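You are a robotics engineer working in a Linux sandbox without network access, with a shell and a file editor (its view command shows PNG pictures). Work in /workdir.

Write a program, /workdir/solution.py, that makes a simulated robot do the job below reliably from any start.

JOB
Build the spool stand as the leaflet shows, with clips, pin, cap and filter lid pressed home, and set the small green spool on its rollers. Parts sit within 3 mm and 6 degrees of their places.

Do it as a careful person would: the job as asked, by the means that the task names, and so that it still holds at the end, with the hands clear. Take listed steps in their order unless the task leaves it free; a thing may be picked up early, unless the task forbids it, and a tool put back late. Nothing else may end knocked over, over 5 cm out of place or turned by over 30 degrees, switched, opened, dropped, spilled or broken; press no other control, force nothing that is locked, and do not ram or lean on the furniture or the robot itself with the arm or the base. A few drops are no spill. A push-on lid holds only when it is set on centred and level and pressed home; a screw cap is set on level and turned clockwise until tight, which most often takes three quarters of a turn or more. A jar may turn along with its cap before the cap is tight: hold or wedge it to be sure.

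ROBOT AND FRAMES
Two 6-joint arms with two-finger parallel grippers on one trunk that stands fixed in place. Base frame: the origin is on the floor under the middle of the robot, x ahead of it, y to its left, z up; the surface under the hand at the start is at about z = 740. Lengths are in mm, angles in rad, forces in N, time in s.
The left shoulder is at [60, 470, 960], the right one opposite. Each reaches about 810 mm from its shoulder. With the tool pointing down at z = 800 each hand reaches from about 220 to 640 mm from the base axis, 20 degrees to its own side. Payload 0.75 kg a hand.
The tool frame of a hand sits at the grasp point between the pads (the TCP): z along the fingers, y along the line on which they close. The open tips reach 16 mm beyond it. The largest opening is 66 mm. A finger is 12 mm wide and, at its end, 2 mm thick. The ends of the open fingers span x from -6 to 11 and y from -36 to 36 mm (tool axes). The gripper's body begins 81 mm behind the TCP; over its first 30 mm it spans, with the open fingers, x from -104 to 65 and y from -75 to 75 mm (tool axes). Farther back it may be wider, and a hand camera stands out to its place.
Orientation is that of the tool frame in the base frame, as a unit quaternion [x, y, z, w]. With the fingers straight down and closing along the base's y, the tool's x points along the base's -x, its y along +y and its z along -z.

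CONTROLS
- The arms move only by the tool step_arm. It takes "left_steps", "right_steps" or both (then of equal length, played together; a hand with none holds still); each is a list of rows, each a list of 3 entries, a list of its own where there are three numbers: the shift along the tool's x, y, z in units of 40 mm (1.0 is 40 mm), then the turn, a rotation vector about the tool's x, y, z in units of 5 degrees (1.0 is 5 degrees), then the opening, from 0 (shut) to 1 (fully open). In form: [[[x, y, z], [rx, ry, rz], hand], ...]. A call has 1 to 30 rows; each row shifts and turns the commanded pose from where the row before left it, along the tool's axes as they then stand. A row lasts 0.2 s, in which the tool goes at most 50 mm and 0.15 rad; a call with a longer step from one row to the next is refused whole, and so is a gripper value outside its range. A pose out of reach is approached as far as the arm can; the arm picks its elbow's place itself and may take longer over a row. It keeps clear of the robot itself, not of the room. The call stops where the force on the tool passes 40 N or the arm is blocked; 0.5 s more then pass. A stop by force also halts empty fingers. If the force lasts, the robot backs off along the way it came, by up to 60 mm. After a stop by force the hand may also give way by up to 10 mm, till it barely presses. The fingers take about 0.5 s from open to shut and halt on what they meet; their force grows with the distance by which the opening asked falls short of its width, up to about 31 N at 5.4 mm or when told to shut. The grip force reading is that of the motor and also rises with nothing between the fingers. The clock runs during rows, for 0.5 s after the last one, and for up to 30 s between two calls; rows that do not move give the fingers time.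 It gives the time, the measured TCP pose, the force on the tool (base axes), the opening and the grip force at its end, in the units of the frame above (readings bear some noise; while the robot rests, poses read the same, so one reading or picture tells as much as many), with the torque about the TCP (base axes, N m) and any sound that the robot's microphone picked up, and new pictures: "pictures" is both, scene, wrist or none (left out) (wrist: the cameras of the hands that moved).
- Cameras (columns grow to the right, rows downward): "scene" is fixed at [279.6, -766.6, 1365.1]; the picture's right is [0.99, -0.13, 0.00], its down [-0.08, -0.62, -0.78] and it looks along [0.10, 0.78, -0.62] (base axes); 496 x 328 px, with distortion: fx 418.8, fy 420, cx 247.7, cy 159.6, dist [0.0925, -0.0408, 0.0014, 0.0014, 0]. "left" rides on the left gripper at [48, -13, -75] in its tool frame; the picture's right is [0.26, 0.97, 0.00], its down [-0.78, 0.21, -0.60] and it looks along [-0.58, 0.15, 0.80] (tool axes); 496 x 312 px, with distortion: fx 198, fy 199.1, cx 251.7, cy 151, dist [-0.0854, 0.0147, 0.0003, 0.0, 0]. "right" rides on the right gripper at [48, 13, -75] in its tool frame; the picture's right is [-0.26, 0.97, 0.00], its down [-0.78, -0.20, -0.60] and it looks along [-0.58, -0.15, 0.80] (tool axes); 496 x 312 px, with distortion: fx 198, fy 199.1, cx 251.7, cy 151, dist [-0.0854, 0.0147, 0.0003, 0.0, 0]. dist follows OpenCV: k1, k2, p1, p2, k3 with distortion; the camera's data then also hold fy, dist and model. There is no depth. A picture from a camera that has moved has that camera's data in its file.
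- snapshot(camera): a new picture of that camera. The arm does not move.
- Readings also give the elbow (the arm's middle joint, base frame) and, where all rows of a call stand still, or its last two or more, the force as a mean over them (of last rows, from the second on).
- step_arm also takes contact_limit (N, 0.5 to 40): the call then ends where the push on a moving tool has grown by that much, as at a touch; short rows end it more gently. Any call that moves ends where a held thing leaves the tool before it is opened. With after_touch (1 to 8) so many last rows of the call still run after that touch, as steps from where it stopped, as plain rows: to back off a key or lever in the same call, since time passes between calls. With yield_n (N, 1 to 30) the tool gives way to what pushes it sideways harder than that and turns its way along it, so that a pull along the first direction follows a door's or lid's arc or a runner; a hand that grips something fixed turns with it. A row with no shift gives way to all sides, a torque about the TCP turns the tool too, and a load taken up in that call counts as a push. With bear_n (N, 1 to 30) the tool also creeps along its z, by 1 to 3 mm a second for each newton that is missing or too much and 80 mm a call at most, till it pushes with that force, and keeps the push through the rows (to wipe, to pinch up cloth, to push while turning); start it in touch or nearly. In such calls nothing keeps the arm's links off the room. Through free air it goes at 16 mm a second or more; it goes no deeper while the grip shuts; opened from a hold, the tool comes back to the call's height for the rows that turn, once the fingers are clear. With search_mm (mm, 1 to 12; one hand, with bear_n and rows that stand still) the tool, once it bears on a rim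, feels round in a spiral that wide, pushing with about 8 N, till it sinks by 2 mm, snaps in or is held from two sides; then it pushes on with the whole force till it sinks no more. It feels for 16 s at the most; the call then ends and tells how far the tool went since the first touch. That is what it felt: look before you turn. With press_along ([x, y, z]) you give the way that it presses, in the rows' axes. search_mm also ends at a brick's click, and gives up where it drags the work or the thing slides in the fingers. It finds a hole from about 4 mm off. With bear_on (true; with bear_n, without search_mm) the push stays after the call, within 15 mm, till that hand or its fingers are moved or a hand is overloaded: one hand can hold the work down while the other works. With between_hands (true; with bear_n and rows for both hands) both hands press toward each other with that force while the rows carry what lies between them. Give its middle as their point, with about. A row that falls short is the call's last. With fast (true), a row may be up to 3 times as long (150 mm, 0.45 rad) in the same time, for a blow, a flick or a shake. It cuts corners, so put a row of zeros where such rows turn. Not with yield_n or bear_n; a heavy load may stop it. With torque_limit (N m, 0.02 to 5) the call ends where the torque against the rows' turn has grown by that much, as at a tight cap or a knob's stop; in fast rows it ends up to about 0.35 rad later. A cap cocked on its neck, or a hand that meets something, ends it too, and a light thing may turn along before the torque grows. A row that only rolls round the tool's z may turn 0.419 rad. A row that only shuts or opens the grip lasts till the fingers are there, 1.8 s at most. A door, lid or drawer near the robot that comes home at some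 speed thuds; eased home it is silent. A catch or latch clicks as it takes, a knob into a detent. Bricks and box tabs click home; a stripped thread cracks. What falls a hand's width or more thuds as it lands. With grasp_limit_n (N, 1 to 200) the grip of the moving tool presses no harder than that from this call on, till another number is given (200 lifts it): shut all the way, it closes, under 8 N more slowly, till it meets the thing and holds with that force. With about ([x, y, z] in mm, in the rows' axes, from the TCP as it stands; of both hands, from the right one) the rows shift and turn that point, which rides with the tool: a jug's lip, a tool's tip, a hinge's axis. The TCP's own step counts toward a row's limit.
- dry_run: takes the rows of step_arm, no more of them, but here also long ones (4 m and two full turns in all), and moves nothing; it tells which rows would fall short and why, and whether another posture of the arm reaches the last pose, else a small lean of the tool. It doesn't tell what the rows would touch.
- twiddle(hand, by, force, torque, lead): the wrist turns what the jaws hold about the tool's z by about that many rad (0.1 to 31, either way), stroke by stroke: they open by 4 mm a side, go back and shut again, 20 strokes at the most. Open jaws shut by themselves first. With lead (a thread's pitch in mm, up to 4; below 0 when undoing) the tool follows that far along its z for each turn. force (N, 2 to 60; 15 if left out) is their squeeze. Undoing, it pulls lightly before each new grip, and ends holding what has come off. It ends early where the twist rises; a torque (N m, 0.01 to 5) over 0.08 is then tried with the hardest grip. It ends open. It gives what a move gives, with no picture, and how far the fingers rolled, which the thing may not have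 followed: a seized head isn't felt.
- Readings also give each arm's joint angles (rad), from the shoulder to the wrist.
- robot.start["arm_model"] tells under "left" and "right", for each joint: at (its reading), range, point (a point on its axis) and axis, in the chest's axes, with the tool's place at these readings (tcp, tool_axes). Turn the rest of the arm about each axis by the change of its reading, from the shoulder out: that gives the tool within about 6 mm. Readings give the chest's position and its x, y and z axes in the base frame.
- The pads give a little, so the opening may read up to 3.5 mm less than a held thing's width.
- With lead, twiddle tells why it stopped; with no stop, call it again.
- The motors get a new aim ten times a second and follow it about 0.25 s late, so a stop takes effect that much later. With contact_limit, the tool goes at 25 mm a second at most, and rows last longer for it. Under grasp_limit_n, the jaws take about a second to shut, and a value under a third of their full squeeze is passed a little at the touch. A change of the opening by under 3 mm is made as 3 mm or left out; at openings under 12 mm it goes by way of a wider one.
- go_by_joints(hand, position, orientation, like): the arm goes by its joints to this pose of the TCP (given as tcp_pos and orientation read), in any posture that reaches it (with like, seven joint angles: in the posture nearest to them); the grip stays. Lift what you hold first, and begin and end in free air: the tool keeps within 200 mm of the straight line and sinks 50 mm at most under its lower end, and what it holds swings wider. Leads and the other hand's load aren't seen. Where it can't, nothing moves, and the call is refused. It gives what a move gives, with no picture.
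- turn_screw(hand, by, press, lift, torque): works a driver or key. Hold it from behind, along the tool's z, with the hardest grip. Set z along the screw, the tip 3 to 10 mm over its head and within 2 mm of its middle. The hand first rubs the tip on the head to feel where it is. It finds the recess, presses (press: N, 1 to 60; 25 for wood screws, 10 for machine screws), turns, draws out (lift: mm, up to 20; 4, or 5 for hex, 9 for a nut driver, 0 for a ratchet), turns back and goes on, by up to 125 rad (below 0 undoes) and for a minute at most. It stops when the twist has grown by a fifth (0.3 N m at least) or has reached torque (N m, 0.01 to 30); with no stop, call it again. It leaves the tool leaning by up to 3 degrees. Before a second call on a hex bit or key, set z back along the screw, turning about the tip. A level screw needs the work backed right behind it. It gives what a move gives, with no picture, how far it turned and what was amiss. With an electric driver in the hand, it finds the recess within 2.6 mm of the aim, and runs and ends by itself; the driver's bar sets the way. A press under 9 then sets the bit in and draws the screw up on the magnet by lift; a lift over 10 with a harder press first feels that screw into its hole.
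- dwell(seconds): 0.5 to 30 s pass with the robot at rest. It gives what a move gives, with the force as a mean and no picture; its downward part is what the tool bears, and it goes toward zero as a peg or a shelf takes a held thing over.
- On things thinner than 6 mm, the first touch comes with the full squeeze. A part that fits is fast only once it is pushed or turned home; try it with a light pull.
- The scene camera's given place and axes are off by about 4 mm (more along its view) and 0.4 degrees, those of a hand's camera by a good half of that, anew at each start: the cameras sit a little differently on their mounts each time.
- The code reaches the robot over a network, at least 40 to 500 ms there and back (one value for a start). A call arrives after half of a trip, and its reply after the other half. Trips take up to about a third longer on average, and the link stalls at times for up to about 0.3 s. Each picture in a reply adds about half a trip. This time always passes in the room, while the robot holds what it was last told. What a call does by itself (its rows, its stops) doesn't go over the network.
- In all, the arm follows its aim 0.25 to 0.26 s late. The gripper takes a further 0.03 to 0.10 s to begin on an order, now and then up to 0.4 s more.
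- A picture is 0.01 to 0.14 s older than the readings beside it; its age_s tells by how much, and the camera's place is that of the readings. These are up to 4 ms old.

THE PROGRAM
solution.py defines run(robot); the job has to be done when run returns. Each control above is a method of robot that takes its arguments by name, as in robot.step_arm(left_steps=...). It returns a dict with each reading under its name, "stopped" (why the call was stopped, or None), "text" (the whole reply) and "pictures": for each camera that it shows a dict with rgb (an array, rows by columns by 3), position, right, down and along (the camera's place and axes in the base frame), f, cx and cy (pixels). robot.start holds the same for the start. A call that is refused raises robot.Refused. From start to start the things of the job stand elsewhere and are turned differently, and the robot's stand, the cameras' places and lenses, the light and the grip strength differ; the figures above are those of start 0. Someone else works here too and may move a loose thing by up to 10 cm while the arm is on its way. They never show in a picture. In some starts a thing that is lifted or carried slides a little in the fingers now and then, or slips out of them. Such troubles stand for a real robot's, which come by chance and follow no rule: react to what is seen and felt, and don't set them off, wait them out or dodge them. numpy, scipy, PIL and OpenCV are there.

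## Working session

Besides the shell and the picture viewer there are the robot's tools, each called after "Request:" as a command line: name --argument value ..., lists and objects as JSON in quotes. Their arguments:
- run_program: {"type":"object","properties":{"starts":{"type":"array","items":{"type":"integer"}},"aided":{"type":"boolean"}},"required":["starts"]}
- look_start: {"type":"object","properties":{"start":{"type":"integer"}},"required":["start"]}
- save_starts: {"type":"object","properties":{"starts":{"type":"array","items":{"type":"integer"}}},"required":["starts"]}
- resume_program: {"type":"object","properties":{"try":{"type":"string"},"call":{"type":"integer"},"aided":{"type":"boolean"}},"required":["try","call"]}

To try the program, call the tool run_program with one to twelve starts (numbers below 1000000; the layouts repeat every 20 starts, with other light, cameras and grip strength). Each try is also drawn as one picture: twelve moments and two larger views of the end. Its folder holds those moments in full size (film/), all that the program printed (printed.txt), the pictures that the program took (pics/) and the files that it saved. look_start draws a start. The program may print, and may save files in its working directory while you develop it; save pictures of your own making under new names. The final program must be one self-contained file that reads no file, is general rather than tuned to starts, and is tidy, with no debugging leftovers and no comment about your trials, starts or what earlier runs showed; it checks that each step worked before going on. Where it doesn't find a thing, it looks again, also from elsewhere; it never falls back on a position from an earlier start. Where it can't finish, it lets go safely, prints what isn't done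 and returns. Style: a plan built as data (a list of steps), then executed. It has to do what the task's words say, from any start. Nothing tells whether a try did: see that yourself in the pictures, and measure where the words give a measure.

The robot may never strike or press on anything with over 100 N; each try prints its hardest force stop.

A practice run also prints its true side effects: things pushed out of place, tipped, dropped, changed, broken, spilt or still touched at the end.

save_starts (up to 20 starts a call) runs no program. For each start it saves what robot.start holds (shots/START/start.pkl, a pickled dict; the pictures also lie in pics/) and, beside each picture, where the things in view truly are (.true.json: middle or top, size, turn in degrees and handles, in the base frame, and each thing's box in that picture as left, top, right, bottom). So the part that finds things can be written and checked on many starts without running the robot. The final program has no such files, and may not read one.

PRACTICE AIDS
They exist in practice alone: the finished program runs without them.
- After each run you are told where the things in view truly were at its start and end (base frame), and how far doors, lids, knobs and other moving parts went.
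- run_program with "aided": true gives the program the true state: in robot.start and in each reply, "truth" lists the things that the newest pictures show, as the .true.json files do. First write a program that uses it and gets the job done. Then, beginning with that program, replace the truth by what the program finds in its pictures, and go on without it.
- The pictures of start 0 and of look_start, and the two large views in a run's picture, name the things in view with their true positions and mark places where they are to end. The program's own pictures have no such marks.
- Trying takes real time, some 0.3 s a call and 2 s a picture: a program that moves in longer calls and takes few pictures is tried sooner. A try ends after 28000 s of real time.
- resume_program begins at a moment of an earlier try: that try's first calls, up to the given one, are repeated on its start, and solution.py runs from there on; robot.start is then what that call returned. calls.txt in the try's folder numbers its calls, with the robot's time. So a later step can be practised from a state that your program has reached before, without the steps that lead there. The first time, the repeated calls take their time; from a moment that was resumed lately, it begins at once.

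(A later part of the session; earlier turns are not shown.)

Request:
run_program --starts '[496,497,498,499,500,501,502,503,504,505,506,507]'

```text
start 496: the program ran to its end; ended at 641 s after 351 calls; force stops 0; side effects: none; picture: runs/067_start496/film.png
truly, at the start (base frame, mm): spool stand base middle [484.0, 33.0, 750.0], turned 47.0 degrees; side cheek middle [364.0, 355.0, 770.0], turned -74.0 degrees; spool roller middle [409.0, 275.0, 758.0], turned -74.0 degrees; side cheek middle [422.0, 372.0, 770.0], turned -74.0 degrees; spool roller middle [424.0, 223.0, 758.0], turned -74.0 degrees; filter pot middle [455.0, -168.0, 761.0], turned -88.0 degrees; filter wad middle [458.0, -238.0, 759.0], turned -88.0 degrees; guide pulley middle [533.0, -235.0, 751.0], turned -88.0 degrees; small green spool middle [518.0, 345.0, 814.0], turned -74.0 degrees; axle clip middle [380.0, -167.0, 756.0], turned -88.0 degrees; axle clip middle [382.0, -222.0, 756.0], turned -88.0 degrees; axle clip middle [384.0, -277.0, 756.0], turned -88.0 degrees; axle clip middle [387.0, -331.0, 756.0], turned -88.0 degrees; filter lid middle [461.0, -313.0, 752.0], turned -88.0 degrees; pulley pin middle [530.0, -165.0, 764.0], turned -88.0 degrees; pin cap middle [536.0, -310.0, 751.0], turned -88.0 degrees
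truly, at the end (base frame, mm): spool stand base middle [387.0, -8.0, 750.0], turned -34.0 degrees; side cheek middle [328.0, -10.0, 772.0], turned -33.0 degrees; spool roller middle [378.0, -3.0, 780.0], turned 146.0 degrees; filter pot middle [429.0, -36.0, 763.0], turned -82.0 degrees; guide pulley middle [470.0, -63.0, 767.0], turned -141.0 degrees; small green spool middle [348.0, 20.0, 851.0], turned -34.0 degrees; axle clip middle [296.0, 11.0, 798.0], turned -34.0 degrees; axle clip middle [360.0, -31.0, 798.0], turned 146.0 degrees; filter lid middle [429.0, -36.0, 782.0], turned -59.0 degrees; pin cap middle [470.0, -63.0, 783.0], turned -111.0 degrees; spool stand parts tray middle [461.0, 328.0, 746.0], turned -74.0 degrees; spool stand fittings tray middle [461.0, -249.0, 748.0], turned -88.0 degrees
clip over an axle, attempt 1: the part is not as it was
spool on the rollers, attempt 1: the part sits off its middle
spool on the rollers, attempt 2: the part sits off its middle
The spool stand is built and the spool is on its rollers.

start 497: the program ran to its end; ended at 658 s after 305 calls; force stops 0; side effects: none; picture: runs/067_start497/film.png
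truly, at the start (base frame, mm): spool stand base middle [396.0, 18.0, 750.0], turned -140.0 degrees; side cheek middle [321.0, 359.0, 770.0], turned -80.0 degrees; spool roller middle [356.0, 274.0, 758.0], turned -80.0 degrees; side cheek middle [381.0, 369.0, 770.0], turned -80.0 degrees; spool roller middle [366.0, 220.0, 758.0], turned -80.0 degrees; filter pot middle [425.0, -254.0, 761.0], turned -102.0 degrees; filter wad middle [409.0, -322.0, 759.0], turned -102.0 degrees; guide pulley middle [483.0, -338.0, 751.0], turned -102.0 degrees; small green spool middle [473.0, 331.0, 814.0], turned -80.0 degrees; axle clip middle [352.0, -233.0, 756.0], turned -102.0 degrees; axle clip middle [341.0, -286.0, 756.0], turned -102.0 degrees; axle clip middle [329.0, -340.0, 756.0], turned -102.0 degrees; axle clip middle [317.0, -394.0, 756.0], turned -102.0 degrees; filter lid middle [393.0, -395.0, 752.0], turned -102.0 degrees; pulley pin middle [498.0, -270.0, 764.0], turned -102.0 degrees; pin cap middle [466.0, -412.0, 751.0], turned -102.0 degrees
truly, at the end (base frame, mm): spool stand base middle [312.0, -46.0, 750.0], turned -101.0 degrees; side cheek middle [354.0, -5.0, 772.0], turned -101.0 degrees; side cheek middle [287.0, 7.0, 772.0], turned 79.0 degrees; spool roller middle [314.0, -37.0, 780.0], turned -101.0 degrees; guide pulley middle [293.0, -145.0, 767.0], turned -48.0 degrees; small green spool middle [321.0, 1.0, 851.0], turned -101.0 degrees; axle clip middle [294.0, 44.0, 798.0], turned -101.0 degrees; axle clip middle [280.0, -30.0, 798.0], turned -101.0 degrees; filter lid middle [303.0, -97.0, 782.0], turned -53.0 degrees; pin cap middle [293.0, -145.0, 783.0], turned -37.0 degrees; spool stand fittings tray middle [408.0, -335.0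, 748.0], turned -102.0 degrees; spool stand parts tray middle [414.0, 319.0, 746.0], turned -80.0 degrees
The spool stand is built and the spool is on its rollers.

start 498: the program ran to its end; ended at 685 s after 335 calls; force stops 0; side effects: none; picture: runs/067_start498/film.png
truly, at the start (base frame, mm): spool stand base middle [429.0, -9.0, 750.0], turned -52.0 degrees; side cheek middle [363.0, 339.0, 770.0], turned -85.0 degrees; spool roller middle [391.0, 252.0, 758.0], turned -85.0 degrees; side cheek middle [423.0, 345.0, 770.0], turned -85.0 degrees; spool roller middle [396.0, 198.0, 758.0], turned -85.0 degrees; filter pot middle [475.0, -221.0, 761.0], turned -88.0 degrees; filter wad middle [477.0, -291.0, 759.0], turned -88.0 degrees; guide pulley middle [552.0, -288.0, 751.0], turned -88.0 degrees; small green spool middle [512.0, 299.0, 814.0], turned -85.0 degrees; axle clip middle [399.0, -219.0, 756.0], turned -88.0 degrees; axle clip middle [401.0, -274.0, 756.0], turned -88.0 degrees; axle clip middle [403.0, -329.0, 756.0], turned -88.0 degrees; axle clip middle [405.0, -384.0, 756.0], turned -88.0 degrees; filter lid middle [480.0, -366.0, 752.0], turned -88.0 degrees; pulley pin middle [549.0, -218.0, 764.0], turned -88.0 degrees; pin cap middle [555.0, -363.0, 751.0], turned -88.0 degrees
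truly, at the end (base frame, mm): spool stand base middle [413.0, -26.0, 750.0], turned -32.0 degrees; side cheek middle [355.0, -30.0, 772.0], turned -32.0 degrees; side cheek middle [391.0, 28.0, 772.0], turned 148.0 degrees; spool roller middle [405.0, -22.0, 780.0], turned 148.0 degrees; filter pot middle [458.0, -53.0, 763.0], turned -83.0 degrees; guide pulley middle [498.0, -79.0, 767.0], turned 141.0 degrees; small green spool middle [373.0, -1.0, 851.0], turned -31.0 degrees; axle clip middle [387.0, -50.0, 798.0], turned 148.0 degrees; axle clip middle [323.0, -10.0, 798.0], turned -32.0 degrees; filter lid middle [458.0, -53.0, 782.0], turned -54.0 degrees; pin cap middle [499.0, -79.0, 783.0], turned -104.0 degrees; spool stand parts tray middle [453.0, 293.0, 746.0], turned -85.0 degrees; spool stand fittings tray middle [480.0, -302.0, 748.0], turned -88.0 degrees
clip over an axle, attempt 1: the part is not as it was
spool on the rollers, attempt 1: the part sits off its middle
The spool stand is built and the spool is on its rollers.

start 499: the program ran to its end; ended at 775 s after 431 calls; force stops 0; side effects: none; picture: runs/067_start499/film.png
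truly, at the start (base frame, mm): spool stand base middle [333.0, 90.0, 750.0], turned 81.0 degrees; side cheek middle [310.0, 447.0, 770.0], turned -90.0 degrees; spool roller middle [329.0, 358.0, 758.0], turned -90.0 degrees; side cheek middle [370.0, 447.0, 770.0], turned -90.0 degrees; spool roller middle [329.0, 303.0, 758.0], turned -90.0 degrees; filter pot middle [432.0, -132.0, 761.0], turned -92.0 degrees; filter wad middle [429.0, -202.0, 759.0], turned -92.0 degrees; guide pulley middle [504.0, -206.0, 751.0], turned -92.0 degrees; small green spool middle [455.0, 392.0, 814.0], turned -90.0 degrees; axle clip middle [357.0, -124.0, 756.0], turned -92.0 degrees; axle clip middle [355.0, -179.0, 756.0], turned -92.0 degrees; axle clip middle [352.0, -234.0, 756.0], turned -92.0 degrees; axle clip middle [350.0, -289.0, 756.0], turned -92.0 degrees; filter lid middle [426.0, -277.0, 752.0], turned -92.0 degrees; pulley pin middle [507.0, -136.0, 764.0], turned -92.0 degrees; pin cap middle [501.0, -281.0, 751.0], turned -92.0 degrees
truly, at the end (base frame, mm): spool stand base middle [358.0, -28.0, 750.0], turned -5.0 degrees; side cheek middle [308.0, -57.0, 772.0], turned 175.0 degrees; spool roller middle [273.0, -20.0, 780.0], turned -5.0 degrees; side cheek middle [314.0, 11.0, 772.0], turned 175.0 degrees; spool roller middle [349.0, -26.0, 780.0], turned 175.0 degrees; filter pot middle [410.0, -32.0, 763.0], turned -79.0 degrees; guide pulley middle [458.0, -37.0, 767.0], turned 63.0 degrees; small green spool middle [311.0, -22.0, 851.0], turned -5.0 degrees; axle clip middle [352.0, 7.0, 798.0], turned 174.0 degrees; axle clip middle [276.0, 14.0, 798.0], turned 174.0 degrees; axle clip middle [346.0, -61.0, 798.0], turned 175.0 degrees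; axle clip middle [270.0, -54.0, 798.0], turned 174.0 degrees; filter lid middle [410.0, -32.0, 782.0], turned -67.0 degrees; pin cap middle [459.0, -37.0, 783.0], turned -69.0 degrees; spool stand parts tray middle [395.0, 392.0, 746.0], turned -91.0 degrees; spool stand fittings tray middle [429.0, -215.0, 748.0], turned -91.0 degrees
clip over an axle, attempt 1: the part is not as it was
pin in its hole, attempt 1: the part has shifted in the fingers
The spool stand is built and the spool is on its rollers.

start 500: the program ran to its end; ended at 549 s after 281 calls; force stops 0; side effects: none; picture: runs/067_start500/film.png
truly, at the start (base frame, mm): spool stand base middle [432.0, 56.0, 750.0], turned 91.0 degrees; side cheek middle [369.0, 394.0, 770.0], turned -84.0 degrees; spool roller middle [399.0, 308.0, 758.0], turned -84.0 degrees; side cheek middle [428.0, 401.0, 770.0], turned -84.0 degrees; spool roller middle [405.0, 253.0, 758.0], turned -84.0 degrees; filter pot middle [434.0, -185.0, 761.0], turned -75.0 degrees; filter wad middle [452.0, -252.0, 759.0], turned -75.0 degrees; guide pulley middle [525.0, -233.0, 751.0], turned -75.0 degrees; small green spool middle [519.0, 357.0, 814.0], turned -84.0 degrees; axle clip middle [360.0, -199.0, 756.0], turned -75.0 degrees; axle clip middle [374.0, -252.0, 756.0], turned -75.0 degrees; axle clip middle [388.0, -305.0, 756.0], turned -75.0 degrees; axle clip middle [402.0, -358.0, 756.0], turned -75.0 degrees; filter lid middle [471.0, -325.0, 752.0], turned -75.0 degrees; pulley pin middle [507.0, -166.0, 764.0], turned -75.0 degrees; pin cap middle [543.0, -306.0, 751.0], turned -75.0 degrees
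truly, at the end (base frame, mm): spool stand base middle [423.0, -13.0, 750.0], turned -25.0 degrees; side cheek middle [366.0, -24.0, 772.0], turned -25.0 degrees; spool roller middle [415.0, -10.0, 780.0], turned 155.0 degrees; filter pot middle [470.0, -35.0, 763.0], turned -67.0 degrees; guide pulley middle [514.0, -55.0, 767.0], turned -84.0 degrees; small green spool middle [381.0, 9.0, 851.0], turned -25.0 degrees; axle clip middle [401.0, -40.0, 798.0], turned 154.0 degrees; axle clip middle [332.0, -8.0, 798.0], turned 154.0 degrees; filter lid middle [470.0, -35.0, 782.0], turned -31.0 degrees; pin cap middle [514.0, -55.0, 783.0], turned -60.0 degrees; spool stand parts tray middle [459.0, 349.0, 746.0], turned -84.0 degrees; spool stand fittings tray middle [457.0, -262.0, 748.0], turned -75.0 degrees
The spool stand is built and the spool is on its rollers.

start 501: the program ran to its end; ended at 698 s after 329 calls; force stops 0; side effects: none; picture: runs/067_start501/film.png
truly, at the start (base frame, mm): spool stand base middle [476.0, 100.0, 750.0], turned -74.0 degrees; side cheek middle [331.0, 474.0, 770.0], turned -85.0 degrees; spool roller middle [359.0, 387.0, 758.0], turned -85.0 degrees; side cheek middle [391.0, 479.0, 770.0], turned -85.0 degrees; spool roller middle [364.0, 332.0, 758.0], turned -85.0 degrees; filter pot middle [389.0, -148.0, 761.0], turned -75.0 degrees; filter wad middle [407.0, -215.0, 759.0], turned -75.0 degrees; guide pulley middle [480.0, -195.0, 751.0], turned -75.0 degrees; small green spool middle [481.0, 434.0, 814.0], turned -85.0 degrees; axle clip middle [315.0, -163.0, 756.0], turned -75.0 degrees; axle clip middle [330.0, -216.0, 756.0], turned -75.0 degrees; axle clip middle [344.0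, -269.0, 756.0], turned -75.0 degrees; axle clip middle [359.0, -322.0, 756.0], turned -75.0 degrees; filter lid middle [427.0, -287.0, 752.0], turned -75.0 degrees; pulley pin middle [461.0, -128.0, 764.0], turned -75.0 degrees; pin cap middle [500.0, -267.0, 751.0], turned -75.0 degrees
truly, at the end (base frame, mm): spool stand base middle [373.0, -3.0, 750.0], turned -9.0 degrees; side cheek middle [321.0, -29.0, 772.0], turned -9.0 degrees; spool roller middle [364.0, -2.0, 780.0], turned 170.0 degrees; filter pot middle [424.0, -11.0, 763.0], turned -64.0 degrees; guide pulley middle [473.0, -19.0, 767.0], turned 106.0 degrees; small green spool middle [327.0, 5.0, 851.0], turned -10.0 degrees; axle clip middle [359.0, -35.0, 798.0], turned 171.0 degrees; axle clip middle [284.0, -22.0, 798.0], turned 170.0 degrees; filter lid middle [424.0, -11.0, 782.0], turned -27.0 degrees; pin cap middle [473.0, -19.0, 783.0], turned -75.0 degrees; spool stand parts tray middle [421.0, 427.0, 746.0], turned -85.0 degrees; spool stand fittings tray middle [413.0, -224.0, 748.0], turned -74.0 degrees
The spool stand is built and the spool is on its rollers.

start 502: the program ran to its end; ended at 789 s after 342 calls; force stops 0; side effects: none; picture: runs/067_start502/film.png
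truly, at the start (base frame, mm): spool stand base middle [427.0, 53.0, 750.0], turned 108.0 degrees; side cheek middle [290.0, 416.0, 770.0], turned -85.0 degrees; spool roller middle [317.0, 329.0, 758.0], turned -85.0 degrees; side cheek middle [350.0, 421.0, 770.0], turned -85.0 degrees; spool roller middle [322.0, 274.0, 758.0], turned -85.0 degrees; filter pot middle [350.0, -186.0, 761.0], turned -94.0 degrees; filter wad middle [345.0, -256.0, 759.0], turned -94.0 degrees; guide pulley middle [420.0, -261.0, 751.0], turned -94.0 degrees; small green spool middle [439.0, 375.0, 814.0], turned -85.0 degrees; axle clip middle [275.0, -177.0, 756.0], turned -94.0 degrees; axle clip middle [272.0, -231.0, 756.0], turned -94.0 degrees; axle clip middle [268.0, -286.0, 756.0], turned -94.0 degrees; axle clip middle [265.0, -341.0, 756.0], turned -94.0 degrees; filter lid middle [341.0, -331.0, 752.0], turned -94.0 degrees; pulley pin middle [425.0, -191.0, 764.0], turned -94.0 degrees; pin cap middle [415.0, -336.0, 751.0], turned -94.0 degrees
truly, at the end (base frame, mm): spool stand base middle [341.0, -4.0, 750.0], turned -17.0 degrees; side cheek middle [285.0, -23.0, 772.0], turned -17.0 degrees; filter pot middle [390.0, -18.0, 763.0], turned -65.0 degrees; guide pulley middle [437.0, -33.0, 767.0], turned -90.0 degrees; small green spool middle [296.0, 11.0, 851.0], turned -17.0 degrees; axle clip middle [322.0, -34.0, 798.0], turned 163.0 degrees; axle clip middle [249.0, -12.0, 798.0], turned 161.0 degrees; filter lid middle [390.0, -18.0, 782.0], turned -67.0 degrees; pin cap middle [437.0, -33.0, 783.0], turned -69.0 degrees; spool stand parts tray middle [379.0, 369.0, 746.0], turned -86.0 degrees; spool stand fittings tray middle [353.0, -267.0,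 748.0], turned -93.0 degrees
spool on the rollers, attempt 1: the part sits off its middle
The spool stand is built and the spool is on its rollers.

start 503: the program ran to its end; ended at 654 s after 331 calls; force stops 0; side effects: none; picture: runs/067_start503/film.png
truly, at the start (base frame, mm): spool stand base middle [486.0, 37.0, 750.0], turned 67.0 degrees; side cheek middle [345.0, 430.0, 770.0], turned -87.0 degrees; spool roller middle [369.0, 342.0, 758.0], turned -87.0 degrees; side cheek middle [405.0, 433.0, 770.0], turned -87.0 degrees; spool roller middle [372.0, 287.0, 758.0], turned -87.0 degrees; filter pot middle [432.0, -186.0, 761.0], turned -80.0 degrees; filter wad middle [443.0, -255.0, 759.0], turned -80.0 degrees; guide pulley middle [517.0, -242.0, 751.0], turned -80.0 degrees; small green spool middle [493.0, 383.0, 814.0], turned -87.0 degrees; axle clip middle [357.0, -193.0, 756.0], turned -80.0 degrees; axle clip middle [366.0, -247.0, 756.0], turned -80.0 degrees; axle clip middle [375.0, -302.0, 756.0], turned -80.0 degrees; axle clip middle [384.0, -356.0, 756.0], turned -80.0 degrees; filter lid middle [456.0, -329.0, 752.0], turned -80.0 degrees; pin cap middle [530.0, -316.0, 751.0], turned -80.0 degrees; spool stand fittings tray middle [450.0, -264.0, 748.0], turned -80.0 degrees
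truly, at the end (base frame, mm): spool stand base middle [417.0, -20.0, 750.0], turned -27.0 degrees; side cheek middle [359.0, -29.0, 772.0], turned -27.0 degrees; spool roller middle [410.0, -15.0, 780.0], turned 153.0 degrees; filter pot middle [463.0, -43.0, 763.0], turned -64.0 degrees; guide pulley middle [507.0, -65.0, 767.0], turned -91.0 degrees; small green spool middle [375.0, 2.0, 851.0], turned -27.0 degrees; axle clip middle [393.0, -46.0, 798.0], turned 153.0 degrees; axle clip middle [325.0, -12.0, 798.0], turned 153.0 degrees; filter lid middle [463.0, -43.0, 782.0], turned -52.0 degrees; pin cap middle [507.0, -65.0, 783.0], turned -66.0 degrees; spool stand parts tray middle [433.0, 381.0, 746.0], turned -88.0 degrees; spool stand fittings tray middle [447.0, -265.0, 748.0], turned -80.0 degrees
The spool stand is built and the spool is on its rollers.

start 504: the program ran to its end; ended at 668 s after 328 calls; force stops 0; side effects: none; picture: runs/067_start504/film.png
truly, at the start (base frame, mm): spool stand base middle [482.0, -9.0, 750.0], turned 106.0 degrees; side cheek middle [381.0, 361.0, 770.0], turned -93.0 degrees; spool roller middle [396.0, 271.0, 758.0], turned -93.0 degrees; side cheek middle [441.0, 358.0, 770.0], turned -93.0 degrees; spool roller middle [393.0, 216.0, 758.0], turned -93.0 degrees; filter pot middle [456.0, -255.0, 761.0], turned -98.0 degrees; filter wad middle [446.0, -325.0, 759.0], turned -98.0 degrees; guide pulley middle [520.0, -335.0, 751.0], turned -98.0 degrees; small green spool middle [523.0, 299.0, 814.0], turned -93.0 degrees; axle clip middle [383.0, -239.0, 756.0], turned -98.0 degrees; axle clip middle [375.0, -294.0, 756.0], turned -98.0 degrees; axle clip middle [367.0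, -348.0, 756.0], turned -98.0 degrees; axle clip middle [359.0, -403.0, 756.0], turned -98.0 degrees; filter lid middle [435.0, -399.0, 752.0], turned -98.0 degrees; pulley pin middle [530.0, -266.0, 764.0], turned -98.0 degrees; pin cap middle [509.0, -410.0, 751.0], turned -98.0 degrees
truly, at the end (base frame, mm): spool stand base middle [359.0, -50.0, 750.0], turned -95.0 degrees; side cheek middle [397.0, -6.0, 772.0], turned 85.0 degrees; side cheek middle [329.0, 0.0, 772.0], turned 85.0 degrees; spool roller middle [359.0, -41.0, 780.0], turned -95.0 degrees; filter pot middle [354.0, -101.0, 763.0], turned -75.0 degrees; guide pulley middle [350.0, -150.0, 767.0], turned -51.0 degrees; small green spool middle [364.0, -3.0, 851.0], turned -95.0 degrees; axle clip middle [332.0, 38.0, 798.0], turned -95.0 degrees; axle clip middle [393.0, -44.0, 798.0], turned -96.0 degrees; axle clip middle [326.0, -38.0, 798.0], turned -95.0 degrees; filter lid middle [354.0, -101.0, 782.0], turned -72.0 degrees; pin cap middle [350.0, -150.0, 783.0], turned -47.0 degrees; spool stand fittings tray middle [450.0, -336.0, 748.0], turned -98.0 degrees; spool stand parts tray middle [464.0, 302.0, 746.0], turned -93.0 degrees
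The spool stand is built and the spool is on its rollers.

start 505: the program ran to its end; ended at 668 s after 340 calls; force stops 0; side effects: none; picture: runs/067_start505/film.png
truly, at the start (base frame, mm): spool stand base middle [409.0, 137.0, 750.0], turned -95.0 degrees; side cheek middle [311.0, 520.0, 770.0], turned -86.0 degrees; spool roller middle [337.0, 432.0, 758.0], turned -86.0 degrees; side cheek middle [371.0, 524.0, 770.0], turned -86.0 degrees; spool roller middle [341.0, 378.0, 758.0], turned -86.0 degrees; filter pot middle [420.0, -88.0, 761.0], turned -87.0 degrees; filter wad middle [424.0, -158.0, 759.0], turned -87.0 degrees; guide pulley middle [498.0, -154.0, 751.0], turned -87.0 degrees; small green spool middle [460.0, 476.0, 814.0], turned -86.0 degrees; axle clip middle [345.0, -87.0, 756.0], turned -87.0 degrees; axle clip middle [348.0, -142.0, 756.0], turned -87.0 degrees; axle clip middle [350.0, -197.0, 756.0], turned -87.0 degrees; axle clip middle [353.0, -252.0, 756.0], turned -87.0 degrees; filter lid middle [427.0, -233.0, 752.0], turned -87.0 degrees; pulley pin middle [495.0, -84.0, 764.0], turned -87.0 degrees; pin cap middle [502.0, -229.0, 751.0], turned -87.0 degrees
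truly, at the end (base frame, mm): spool stand base middle [356.0, 14.0, 750.0], turned -3.0 degrees; side cheek middle [306.0, -17.0, 772.0], turned 177.0 degrees; spool roller middle [270.0, 20.0, 780.0], turned -3.0 degrees; side cheek middle [310.0, 51.0, 772.0], turned 177.0 degrees; filter pot middle [407.0, 11.0, 763.0], turned -74.0 degrees; guide pulley middle [456.0, 8.0, 767.0], turned -89.0 degrees; small green spool middle [308.0, 19.0, 851.0], turned -3.0 degrees; axle clip middle [344.0, -19.0, 798.0], turned 176.0 degrees; axle clip middle [268.0, -15.0, 798.0], turned 175.0 degrees; filter lid middle [407.0, 11.0, 782.0], turned -55.0 degrees; pin cap middle [456.0, 8.0, 783.0], turned -55.0 degrees; spool stand parts tray middle [400.0, 472.0, 746.0], turned -86.0 degrees; spool stand fittings tray middle [427.0, -173.0, 748.0], turned -87.0 degrees
spool on the rollers, attempt 1: the part sits off its middle
The spool stand is built and the spool is on its rollers.

start 506: the program ran to its end; ended at 595 s after 333 calls; force stops 0; side effects: none; picture: runs/067_start506/film.png
truly, at the start (base frame, mm): spool stand base middle [450.0, 57.0, 750.0], turned 21.0 degrees; side cheek middle [402.0, 399.0, 770.0], turned -88.0 degrees; spool roller middle [425.0, 311.0, 758.0], turned -88.0 degrees; side cheek middle [461.0, 401.0, 770.0], turned -88.0 degrees; spool roller middle [427.0, 256.0, 758.0], turned -88.0 degrees; filter pot middle [485.0, -136.0, 761.0], turned -96.0 degrees; filter wad middle [478.0, -206.0, 759.0], turned -96.0 degrees; guide pulley middle [553.0, -214.0, 751.0], turned -96.0 degrees; small green spool middle [548.0, 351.0, 814.0], turned -88.0 degrees; axle clip middle [411.0, -123.0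, 756.0], turned -96.0 degrees; axle clip middle [406.0, -178.0, 756.0], turned -96.0 degrees; axle clip middle [400.0, -233.0, 756.0], turned -96.0 degrees; axle clip middle [394.0, -288.0, 756.0], turned -96.0 degrees; filter lid middle [470.0, -280.0, 752.0], turned -96.0 degrees; pulley pin middle [560.0, -144.0, 764.0], turned -96.0 degrees; pin cap middle [545.0, -288.0, 751.0], turned -96.0 degrees
truly, at the end (base frame, mm): spool stand base middle [420.0, 3.0, 750.0], turned -26.0 degrees; side cheek middle [362.0, -7.0, 772.0], turned -26.0 degrees; spool roller middle [342.0, 41.0, 780.0], turned -25.0 degrees; spool roller middle [411.0, 8.0, 780.0], turned 154.0 degrees; filter pot middle [466.0, -19.0, 763.0], turned -81.0 degrees; guide pulley middle [510.0, -40.0, 767.0], turned -122.0 degrees; small green spool middle [377.0, 25.0, 851.0], turned -25.0 degrees; axle clip middle [396.0, -23.0, 798.0], turned 154.0 degrees; axle clip middle [328.0, 10.0, 798.0], turned 153.0 degrees; filter lid middle [466.0, -19.0, 782.0], turned -73.0 degrees; pin cap middle [510.0, -40.0, 783.0], turned -78.0 degrees; spool stand parts tray middle [488.0, 347.0, 746.0], turned -88.0 degrees; spool stand fittings tray middle [477.0, -220.0, 748.0], turned -95.0 degrees
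roller in its notches, attempt 1: the part is not as it was
The spool stand is built and the spool is on its rollers.

start 507: the program ran to its end; ended at 681 s after 364 calls; force stops 0; side effects: none; picture: runs/067_start507/film.png
truly, at the start (base frame, mm): spool stand base middle [428.0, -7.0, 750.0], turned 112.0 degrees; side cheek middle [311.0, 330.0, 770.0], turned -78.0 degrees; spool roller middle [349.0, 247.0, 758.0], turned -78.0 degrees; side cheek middle [369.0, 342.0, 770.0], turned -78.0 degrees; spool roller middle [361.0, 193.0, 758.0], turned -78.0 degrees; filter pot middle [410.0, -217.0, 761.0], turned -83.0 degrees; filter wad middle [419.0, -287.0, 759.0], turned -83.0 degrees; guide pulley middle [494.0, -277.0, 751.0], turned -83.0 degrees; small green spool middle [464.0, 308.0, 814.0], turned -78.0 degrees; axle clip middle [335.0, -222.0, 756.0], turned -83.0 degrees; axle clip middle [342.0, -277.0, 756.0], turned -83.0 degrees; axle clip middle [350.0, -331.0, 756.0], turned -83.0 degrees; axle clip middle [357.0, -386.0, 756.0], turned -83.0 degrees; filter lid middle [429.0, -361.0, 752.0], turned -83.0 degrees; pulley pin middle [485.0, -208.0, 764.0], turned -83.0 degrees; pin cap middle [504.0, -351.0, 751.0], turned -83.0 degrees
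truly, at the end (base frame, mm): spool stand base middle [381.0, -31.0, 750.0], turned -17.0 degrees; side cheek middle [326.0, -49.0, 772.0], turned 163.0 degrees; spool roller middle [299.0, -7.0, 780.0], turned -17.0 degrees; side cheek middle [346.0, 16.0, 772.0], turned 163.0 degrees; spool roller middle [372.0, -29.0, 780.0], turned 163.0 degrees; filter pot middle [431.0, -45.0, 763.0], turned -70.0 degrees; guide pulley middle [477.0, -60.0, 767.0], turned -79.0 degrees; small green spool middle [336.0, -16.0, 851.0], turned -17.0 degrees; axle clip middle [382.0, 5.0, 798.0], turned 161.0 degrees; axle clip middle [309.0, 27.0, 798.0], turned 163.0 degrees; axle clip middle [362.0, -60.0, 798.0], turned 163.0 degrees; axle clip middle [289.0, -38.0, 798.0], turned 162.0 degrees; filter lid middle [431.0, -45.0, 782.0], turned -49.0 degrees; pin cap middle [477.0, -60.0, 783.0], turned -67.0 degrees; spool stand parts tray middle [404.0, 294.0, 746.0], turned -78.0 degrees; spool stand fittings tray middle [423.0, -297.0, 748.0], turned -82.0 degrees
spool on the rollers, attempt 1: the part sits off its middle
The spool stand is built and the spool is on its rollers.
```

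```bash
cd /workdir && cat tmp/measure.py; ls runs/067_start496 runs/067_start496/film
```

```text
import sys,numpy as np
P={'ch':([(-47.5,y) for y in(34,-34)],772),'ro':([(-47.5+x,0) for x in(38,-38)],780.5),'cl':([(-47.5+x,y) for x in(38,-38) for y in(34,-34)],798),
'po':([(51.5,0)],763),'li':([(51.5,0)],782),'pu':([(100.5,0)],767),'ca':([(100.5,0)],783.3),'sp':([(-47.5,0)],851.5)}
for l in sys.stdin:
    if not l.strip(): continue
    n,*items=[x.split() for x in l.split(';')]
    bx,by,ba=map(float,n[1:]);a=np.radians(ba);out=[]
    for k,*v in items:
        v=list(map(float,v));d=np.array(v[:2])-(bx,by);p=np.array([d[0]*np.cos(a)+d[1]*np.sin(a),-d[0]*np.sin(a)+d[1]*np.cos(a)])
        e=min(np.linalg.norm(np.r_[p-q,v[2]-P[k][1]]) for q in P[k][0]);t=abs((v[3]-ba+90)%180-90) if len(v)>3 else 0
        out.append((e,t,k))
    w=max(out);print(n[0],len(out),'in view; worst %.1f mm (%s), worst turn %.0f deg;'%(w[0],w[2],max(o[1] for o in out)),'spool %.1f'%[o[0] for o in out if o[2]=='sp'][0])
runs/067_start496:
calls.txt
film
film.png
pics
printed.txt
solution.py

runs/067_start496/film:
00_0s.png
01_31s.png
02_72s.png
03_101s.png
04_128s.png
05_160s.png
06_217s.png
07_271s.png
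08_336s.png
09_416s.png
10_541s.png
11_641s.png
```

View /workdir/runs/067_start496/film.png

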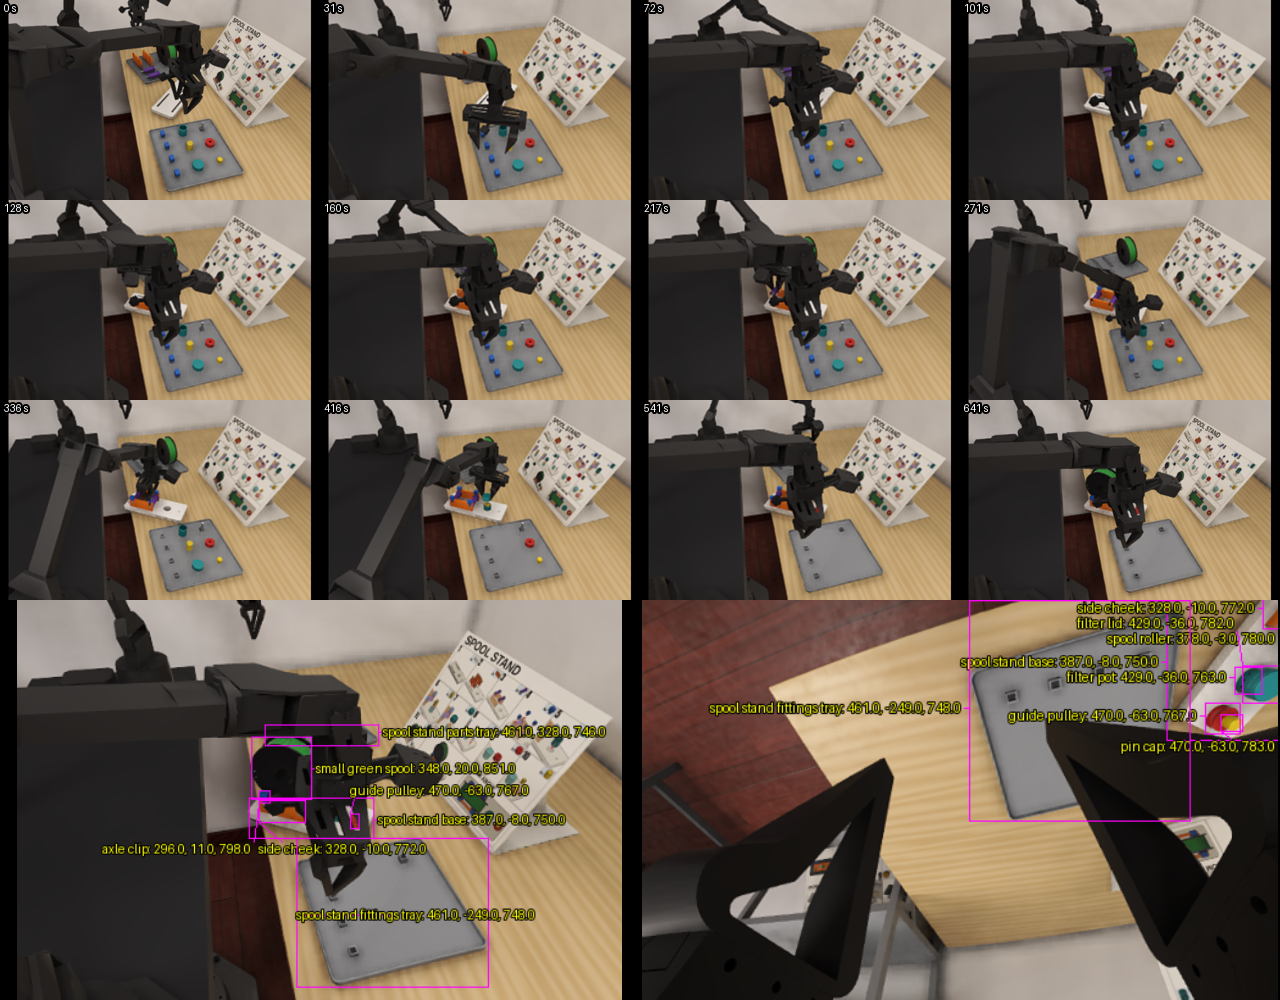

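```bash
cd /workdir && python3 tmp/measure.py <<'E'
496 387 -8 -34;ch 328 -10 772 -33;ro 378 -3 780 146;po 429 -36 763;pu 470 -63 767;sp 348 20 851 -34;cl 296 11 798 -34;cl 360 -31 798 146;li 429 -36 782;ca 470 -63 783
497 312 -46 -101;ch 354 -5 772 -101;ch 287 7 772 79;ro 314 -37 780 -101;pu 293 -145 767;sp 321 1 851 -101;cl 294 44 798 -101;cl 280 -30 798 -101;li 303 -97 782;ca 293 -145 783
498 413 -26 -32;ch 355 -30 772 -32;ch 391 28 772 148;ro 405 -22 780 148;po 458 -53 763;pu 498 -79 767;sp 373 -1 851 -31;cl 387 -50 798 148;cl 323 -10 798 -32;li 458 -53 782;ca 499 -79 783
499 358 -28 -5;ch 308 -57 772 175;ro 273 -20 780 -5;ch 314 11 772 175;ro 349 -26 780 175;po 410 -32 763;pu 458 -37 767;sp 311 -22 851 -5;cl 352 7 798 174;cl 276 14 798 174;cl 346 -61 798 175;cl 270 -54 798 174;li 410 -32 782;ca 459 -37 783
500 423 -13 -25;ch 366 -24 772 -25;ro 415 -10 780 155;po 470 -35 763;pu 514 -55 767;sp 381 9 851 -25;cl 401 -40 798 154;cl 332 -8 798 154;li 470 -35 782;ca 514 -55 783
501 373 -3 -9;ch 321 -29 772 -9;ro 364 -2 780 170;po 424 -11 763;pu 473 -19 767;sp 327 5 851 -10;cl 359 -35 798 171;cl 284 -22 798 170;li 424 -11 782;ca 473 -19 783
502 341 -4 -17;ch 285 -23 772 -17;po 390 -18 763;pu 437 -33 767;sp 296 11 851 -17;cl 322 -34 798 163;cl 249 -12 798 161;li 390 -18 782;ca 437 -33 783
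503 417 -20 -27;ch 359 -29 772 -27;ro 410 -15 780 153;po 463 -43 763;pu 507 -65 767;sp 375 2 851 -27;cl 393 -46 798 153;cl 325 -12 798 153;li 463 -43 782;ca 507 -65 783
504 359 -50 -95;ch 397 -6 772 85;ch 329 0 772 85;ro 359 -41 780 -95;po 354 -101 763;pu 350 -150 767;sp 364 -3 851 -95;cl 332 38 798 -95;cl 393 -44 798 -96;cl 326 -38 798 -95;li 354 -101 782;ca 350 -150 783
505 356 14 -3;ch 306 -17 772 177;ro 270 20 780 -3;ch 310 51 772 177;po 407 11 763;pu 456 8 767;sp 308 19 851 -3;cl 344 -19 798 176;cl 268 -15 798 175;li 407 11 782;ca 456 8 783
506 420 3 -26;ch 362 -7 772 -26;ro 342 41 780 -25;ro 411 8 780 154;po 466 -19 763;pu 510 -40 767;sp 377 25 851 -25;cl 396 -23 798 154;cl 328 10 798 153;li 466 -19 782;ca 510 -40 783
507 381 -31 -17;ch 326 -49 772 163;ro 299 -7 780 -17;ch 346 16 772 163;ro 372 -29 780 163;po 431 -45 763;pu 477 -60 767;sp 336 -16 851 -17;cl 382 5 798 161;cl 309 27 798 163;cl 362 -60 798 163;cl 289 -38 798 162;li 431 -45 782;ca 477 -60 783
E
ls runs/067_start496/pics | tail -8; ls start0/pics
```

```text
496 9 in view; worst 1.6 mm (sp), worst turn 1 deg; spool 1.6
497 9 in view; worst 1.0 mm (cl), worst turn 0 deg; spool 0.6
498 10 in view; worst 1.4 mm (po), worst turn 1 deg; spool 0.6
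499 13 in view; worst 2.0 mm (sp), worst turn 1 deg; spool 2.0
500 9 in view; worst 2.2 mm (sp), worst turn 1 deg; spool 2.2
501 9 in view; worst 1.4 mm (cl), worst turn 1 deg; spool 1.2
502 8 in view; worst 1.3 mm (sp), worst turn 2 deg; spool 1.3
503 9 in view; worst 1.7 mm (ro), worst turn 0 deg; spool 0.7
504 11 in view; worst 1.1 mm (ro), worst turn 1 deg; spool 1.0
505 10 in view; worst 2.6 mm (sp), worst turn 2 deg; spool 2.6
506 10 in view; worst 1.4 mm (ro), worst turn 1 deg; spool 1.3
507 13 in view; worst 1.3 mm (po), worst turn 2 deg; spool 1.3
382_left.json
382_left.png
384_left.json
384_left.png
385_left.json
385_left.png
395_left.json
395_left.png
000_left.json
000_left.png
000_right.json
000_right.png
000_scene.json
000_scene.png
```

View /workdir/start0/pics/000_scene.png

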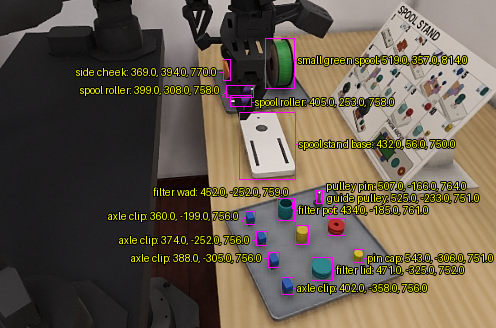

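```bash
cd /workdir && cat src/a_head.py src/k_plan.py src/z_main.py
```

```text
"""Builds the spool stand with two arms, guided by the hand cameras.

Lengths are in mm, angles in rad unless a name says degrees; poses are 4x4 matrices.
"""
from collections import Counter
from contextlib import suppress
from dataclasses import dataclass
from functools import partial

import cv2
import numpy as np
from scipy import ndimage, sparse
from scipy.sparse.csgraph import dijkstra
from scipy.spatial import ConvexHull, KDTree
from scipy.spatial.transform import Rotation

# ---------------------------------------------------------------- poses

DEG = np.pi / 180
X, Y, Z = np.eye(3)


def pose(position=(0, 0, 0), turn=(0, 0, 0)):
    """A pose from a position and a rotation vector or matrix."""
    turn = np.asarray(turn, float)
    T = np.eye(4)
    T[:3, :3] = turn if turn.ndim == 2 else cv2.Rodrigues(turn)[0]
    T[:3, 3] = position
    return T


def shift(x=0.0, y=0.0, z=0.0):
    return pose((x, y, z))


def spin(axis, angle):
    return pose(turn=np.asarray(axis, float) * angle)


def inverse(T):
    return pose(-T[:3, :3].T @ T[:3, 3], T[:3, :3].T)


def carry(T, points):
    return np.asarray(points, float) @ T[:3, :3].T + T[:3, 3]


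def rotvec(T):
    return Rotation.from_matrix(T[:3, :3]).as_rotvec()


def gap(A, B):
    """Shift and turn, in the outer axes, that take pose A to pose B."""
    return np.r_[B[:3, 3] - A[:3, 3], rotvec(B[:3, :3] @ A[:3, :3].T)]


def nudge(T, step):
    """Pose T shifted and turned about its own origin, in the outer axes."""
    return pose(T[:3, 3] + step[:3], pose(turn=step[3:])[:3, :3] @ T[:3, :3])


def heading(T):
    return np.arctan2(T[1, 0], T[0, 0])


def tilt(T):
    """The angle between a pose's z axis and the vertical."""
    return np.arccos(np.clip(T[2, 2], -1, 1))


def flat(x, y, z, yaw=0.0):
    return pose((x, y, z), Z * yaw)


def wrap(angle, period=2 * np.pi):
    return (angle + period / 2) % period - period / 2


def skew(v):
    return np.cross(np.eye(3), v)


def unit(v):
    return v / np.maximum(np.linalg.norm(v, axis=-1, keepdims=True), 1e-12)


# ---------------------------------------------------------------- the plan

TIPS = np.array([5.4, 0.0, 15.3])


def hold(point, yaw, lean=0.0):
    """The tool's pose with the middle of its finger tips at a point."""
    return shift(*point) @ downward(yaw, lean) @ shift(*-TIPS)


@dataclass
class Grip:
    """A way to hold a part: its width there, how high the finger tips stay, and the tool's angles in degrees.

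    The tips may be shifted along the part's x, and go deeper along the tool's z; the fingers open wider by room.
    """
    width: float
    tips: float
    yaws: tuple = range(0, 360, 20)
    shifts: tuple = (0,)
    price: float = 0.0
    leans: tuple = range(-10, 41, 5)
    rolls: tuple = (0,)
    deeper: float = 0.0
    room: float = 22.0

    @property
    def opening(self):
        return min(self.width + self.room, FULL_OPENING)

    def fills(self, hand):
        return not hand.lost and 0.65 * self.width - 1 < hand.opening < self.width + 2.5

    def holds(self):
        """Poses of the tool in the part's frame, each with a price."""
        return [(spin(Y, roll * DEG) @ hold((x, 0, self.tips), yaw * DEG, lean * DEG) @ shift(z=self.deeper),
                 self.price + 0.1 * abs(lean) + 0.3 * abs(x))
                for yaw in self.yaws for lean in self.leans for x in self.shifts for roll in self.rolls]


@dataclass
class Part:
    """A kind of part: the side on which it is laid out, its grips, and how it may be rolled in its seat.

    Once toppled, it is put in with one of the steep grips; the flat ones serve to lay it out for that.
    """
    kind: str
    side: str
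    grips: list
    steep_grips: list = ()
    flat_grips: list = ()
    rolls: tuple = (0,)
    stored_as: str = None

    @property
    def kinds(self):
        return self.kind, self.stored_as

    def seats(self, place):
        """The equivalent poses of the part in its place on the base."""
        return [flat(*place, yaw * DEG) @ spin(Y, roll * DEG)
                for yaw in range(0, 360, SYMMETRY.get(self.kind, 20)) for roll in self.rolls]


LENGTHWISE, CROSSWISE, ALL_ROUND = (0, 180), (90, 270), range(0, 360, 15)
STEEP, FLAT = range(-55, -24, 5), (-110, -100, -90, -80, -70, 70, 80, 90, 100, 110)
CHEEK = Part("cheek", "left", [Grip(7.6, 33, LENGTHWISE, (0, -12, 12))],
             [Grip(7.1, 41, CROSSWISE, both(46), leans=STEEP, room=6)],
             [Grip(52, 0, CROSSWISE, (-26,), leans=FLAT, rolls=(90,), deeper=2, room=14),
              Grip(7.1, 42, CROSSWISE, both(46), price=10, leans=FLAT, deeper=2, room=6)])
ROLLER = Part("roller", "left", [Grip(22, -6, CROSSWISE)], rolls=range(-30, 31, 5))
CLIP = Part("clip", "right", [Grip(14, 13.5, LENGTHWISE), Grip(17.6, 17, CROSSWISE, price=12)],
            *[[Grip(width, 18, yaws, leans=leans, deeper=2, room=12) for width, yaws in ((14, LENGTHWISE), (17.6, CROSSWISE))]
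              for leans in (STEEP, FLAT)])
POT = Part("pot", "right", [Grip(30, 20)])
WAD = Part("wad", "right", [Grip(22, 21)])
LID = Part("lid", "right", [Grip(36, 5)])
PIN = Part("pin", "right", [Grip(8, 17)], stored_as="holder")
PULLEY = Part("pulley", "right", [Grip(32, 2.5)])
CAP = Part("cap", "right", [Grip(16, 4.5)])
SPOOL = Part("spool", "left", [Grip(45, 30, LENGTHWISE)],
             [Grip(52, 0, CROSSWISE, (44,), leans=(-90, -80, 80, 90), rolls=ALL_ROUND[::2], deeper=-7, room=14)],
             rolls=ALL_ROUND)


@dataclass(eq=False)
class Step:
    """One part and its place on the base, with heights above that place.

    At its mouth it first meets its seat, and at fall it is let go. From tight on it has to be pressed: with up to
    press newtons while it is held, and then with up to tamp from above. With a slant (degrees), one corner goes first;
    with seek, the hand feels round that far for a narrow mouth. A seat with play has to be met within so many mm.
    """
    name: str
    part: Part
    place: tuple
    mouth: float
    tight: float = 0.0
    press: float = 0.0
    tamp: float = 0.0
    fall: float = 0.0
    slant: float = 0.0
    seek: float = 0.0
    within: float = 0.0
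    rides_on: str = None

    @property
    def end(self):
        return self.tight + self.fall


PLAN = [
    *[Step("cheek in its slot", CHEEK, (CRADLE_X, y, -14), 18.3, slant=5) for y in both(SLOT_Y)],
    *[Step("roller in its notches", ROLLER, (CRADLE_X + x, 0, 20.7), 31) for x in both(NOTCH_X)],
    *[Step("clip over an axle", CLIP, (CRADLE_X + x, y, 26), 12, tight=3, press=26, rides_on="cheek")
      for x in both(NOTCH_X) for y in both(SLOT_Y)],
    Step("filter pot in its hole", POT, (POT_X, 0, -14), 14),
    Step("wad in the pot", WAD, (POT_X, 0, -4), 24, fall=8),
    Step("lid on the pot", LID, (POT_X, 0, 14), 6, tight=0.5, press=14, tamp=32, seek=3),
    Step("pin in its hole", PIN, (PIN_X, 0, -14), 14, tight=6.5, press=14, tamp=32, seek=3),
    Step("pulley on the pin", PULLEY, (PIN_X, 0, 0), 26, fall=3, seek=3),
    Step("cap on the pin", CAP, (PIN_X, 0, 15.5), 10, tight=5, press=14, tamp=32),
    Step("spool on the rollers", SPOOL, (CRADLE_X, 0, 92.2), 22, within=1.5),
]

KIT = Counter(step.part.kind for step in PLAN)

# Where a hand looks: x and y (toward its own side), the camera's height, and its swing in degrees.
SURVEY = [(420, 0, 300, 0), (420, 0, 220, 40), (400, 0, 200, -35),
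          (430, 300, 260, 0), (460, 300, 250, 40), (430, 300, 240, -40)]
SEARCH = [(x, y, 230, swing) for swing in (15, -35) for x in (340, 490) for y in (0, 150, 300, 450)]


# ---------------------------------------------------------------- the job

ATTEMPTS = 8


def carry_out(shop, step, needed):
    """Does one step of the plan, in several attempts if need be."""
    part, near = step.part, np.array([400.0, 0.6 * shoulder(step.part.side)[1]])
    for attempt in range(1, ATTEMPTS + 1):
        fitting = Fitting(shop, step, attempt)
        try:
            shop.find_base(part.side)
            shop.search(part.side, near, partial(shop.knows, needed, part.kinds))
            candidates = shop.loose(*part.kinds)[:needed]
            if not candidates:
                raise Trouble("the part is nowhere to be seen")
            ready = [body for body in candidates if body.upright or not part.flat_grips or body is shop.laid_out]
            if not ready:
                fitting = LayingOut(shop, step, attempt)
                fitting.run(candidates)
                fitting, ready = Fitting(shop, step, attempt), [shop.laid_out]
            return fitting.run(ready)
        except Trouble as trouble:
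            print(f"{step.name}, attempt {attempt}: {trouble}")
            if fitting.body is None or attempt == ATTEMPTS:
                raise
            near = fitting.body.position[:2]
            shop.review(fitting.hand, near)


def due(shop, undone):
    """The steps for the leaflet's next kind of part, the seat farthest from the shoulder first."""
    return sorted((step for step in undone if step.part is undone[0].part),
                  key=lambda step: -np.linalg.norm(carry(shop.base.pose, step.place) - shoulder(step.part.side)))


def run(robot):
    robot = Tap(robot)  # dev
    shop, undone = Shop(robot), list(PLAN)
    try:
        for side in ("right", "left"):
            shop.look_around(side, SURVEY)
        log(' '.join('%s%s' % (b.kind, b.position[:2]) for b in shop.sight.bodies))  # dev
        shop.position_base()
        while undone:
            dump(shop, 'ck%03d.pkl' % robot.calls)  # dev
            steps = due(shop, undone)
            carry_out(shop, steps[0], len(steps))
            undone.remove(steps[0])
    except (Trouble, robot.Refused) as trouble:
        print(f"Giving up: {trouble}. Not done: {', '.join(step.name for step in undone)}.")
    else:
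        print("The spool stand is built and the spool is on its rollers.")
    for hand in shop.hands.values():
        with suppress(robot.Refused):
            shop.park(hand)
    finish(shop)  # dev
```

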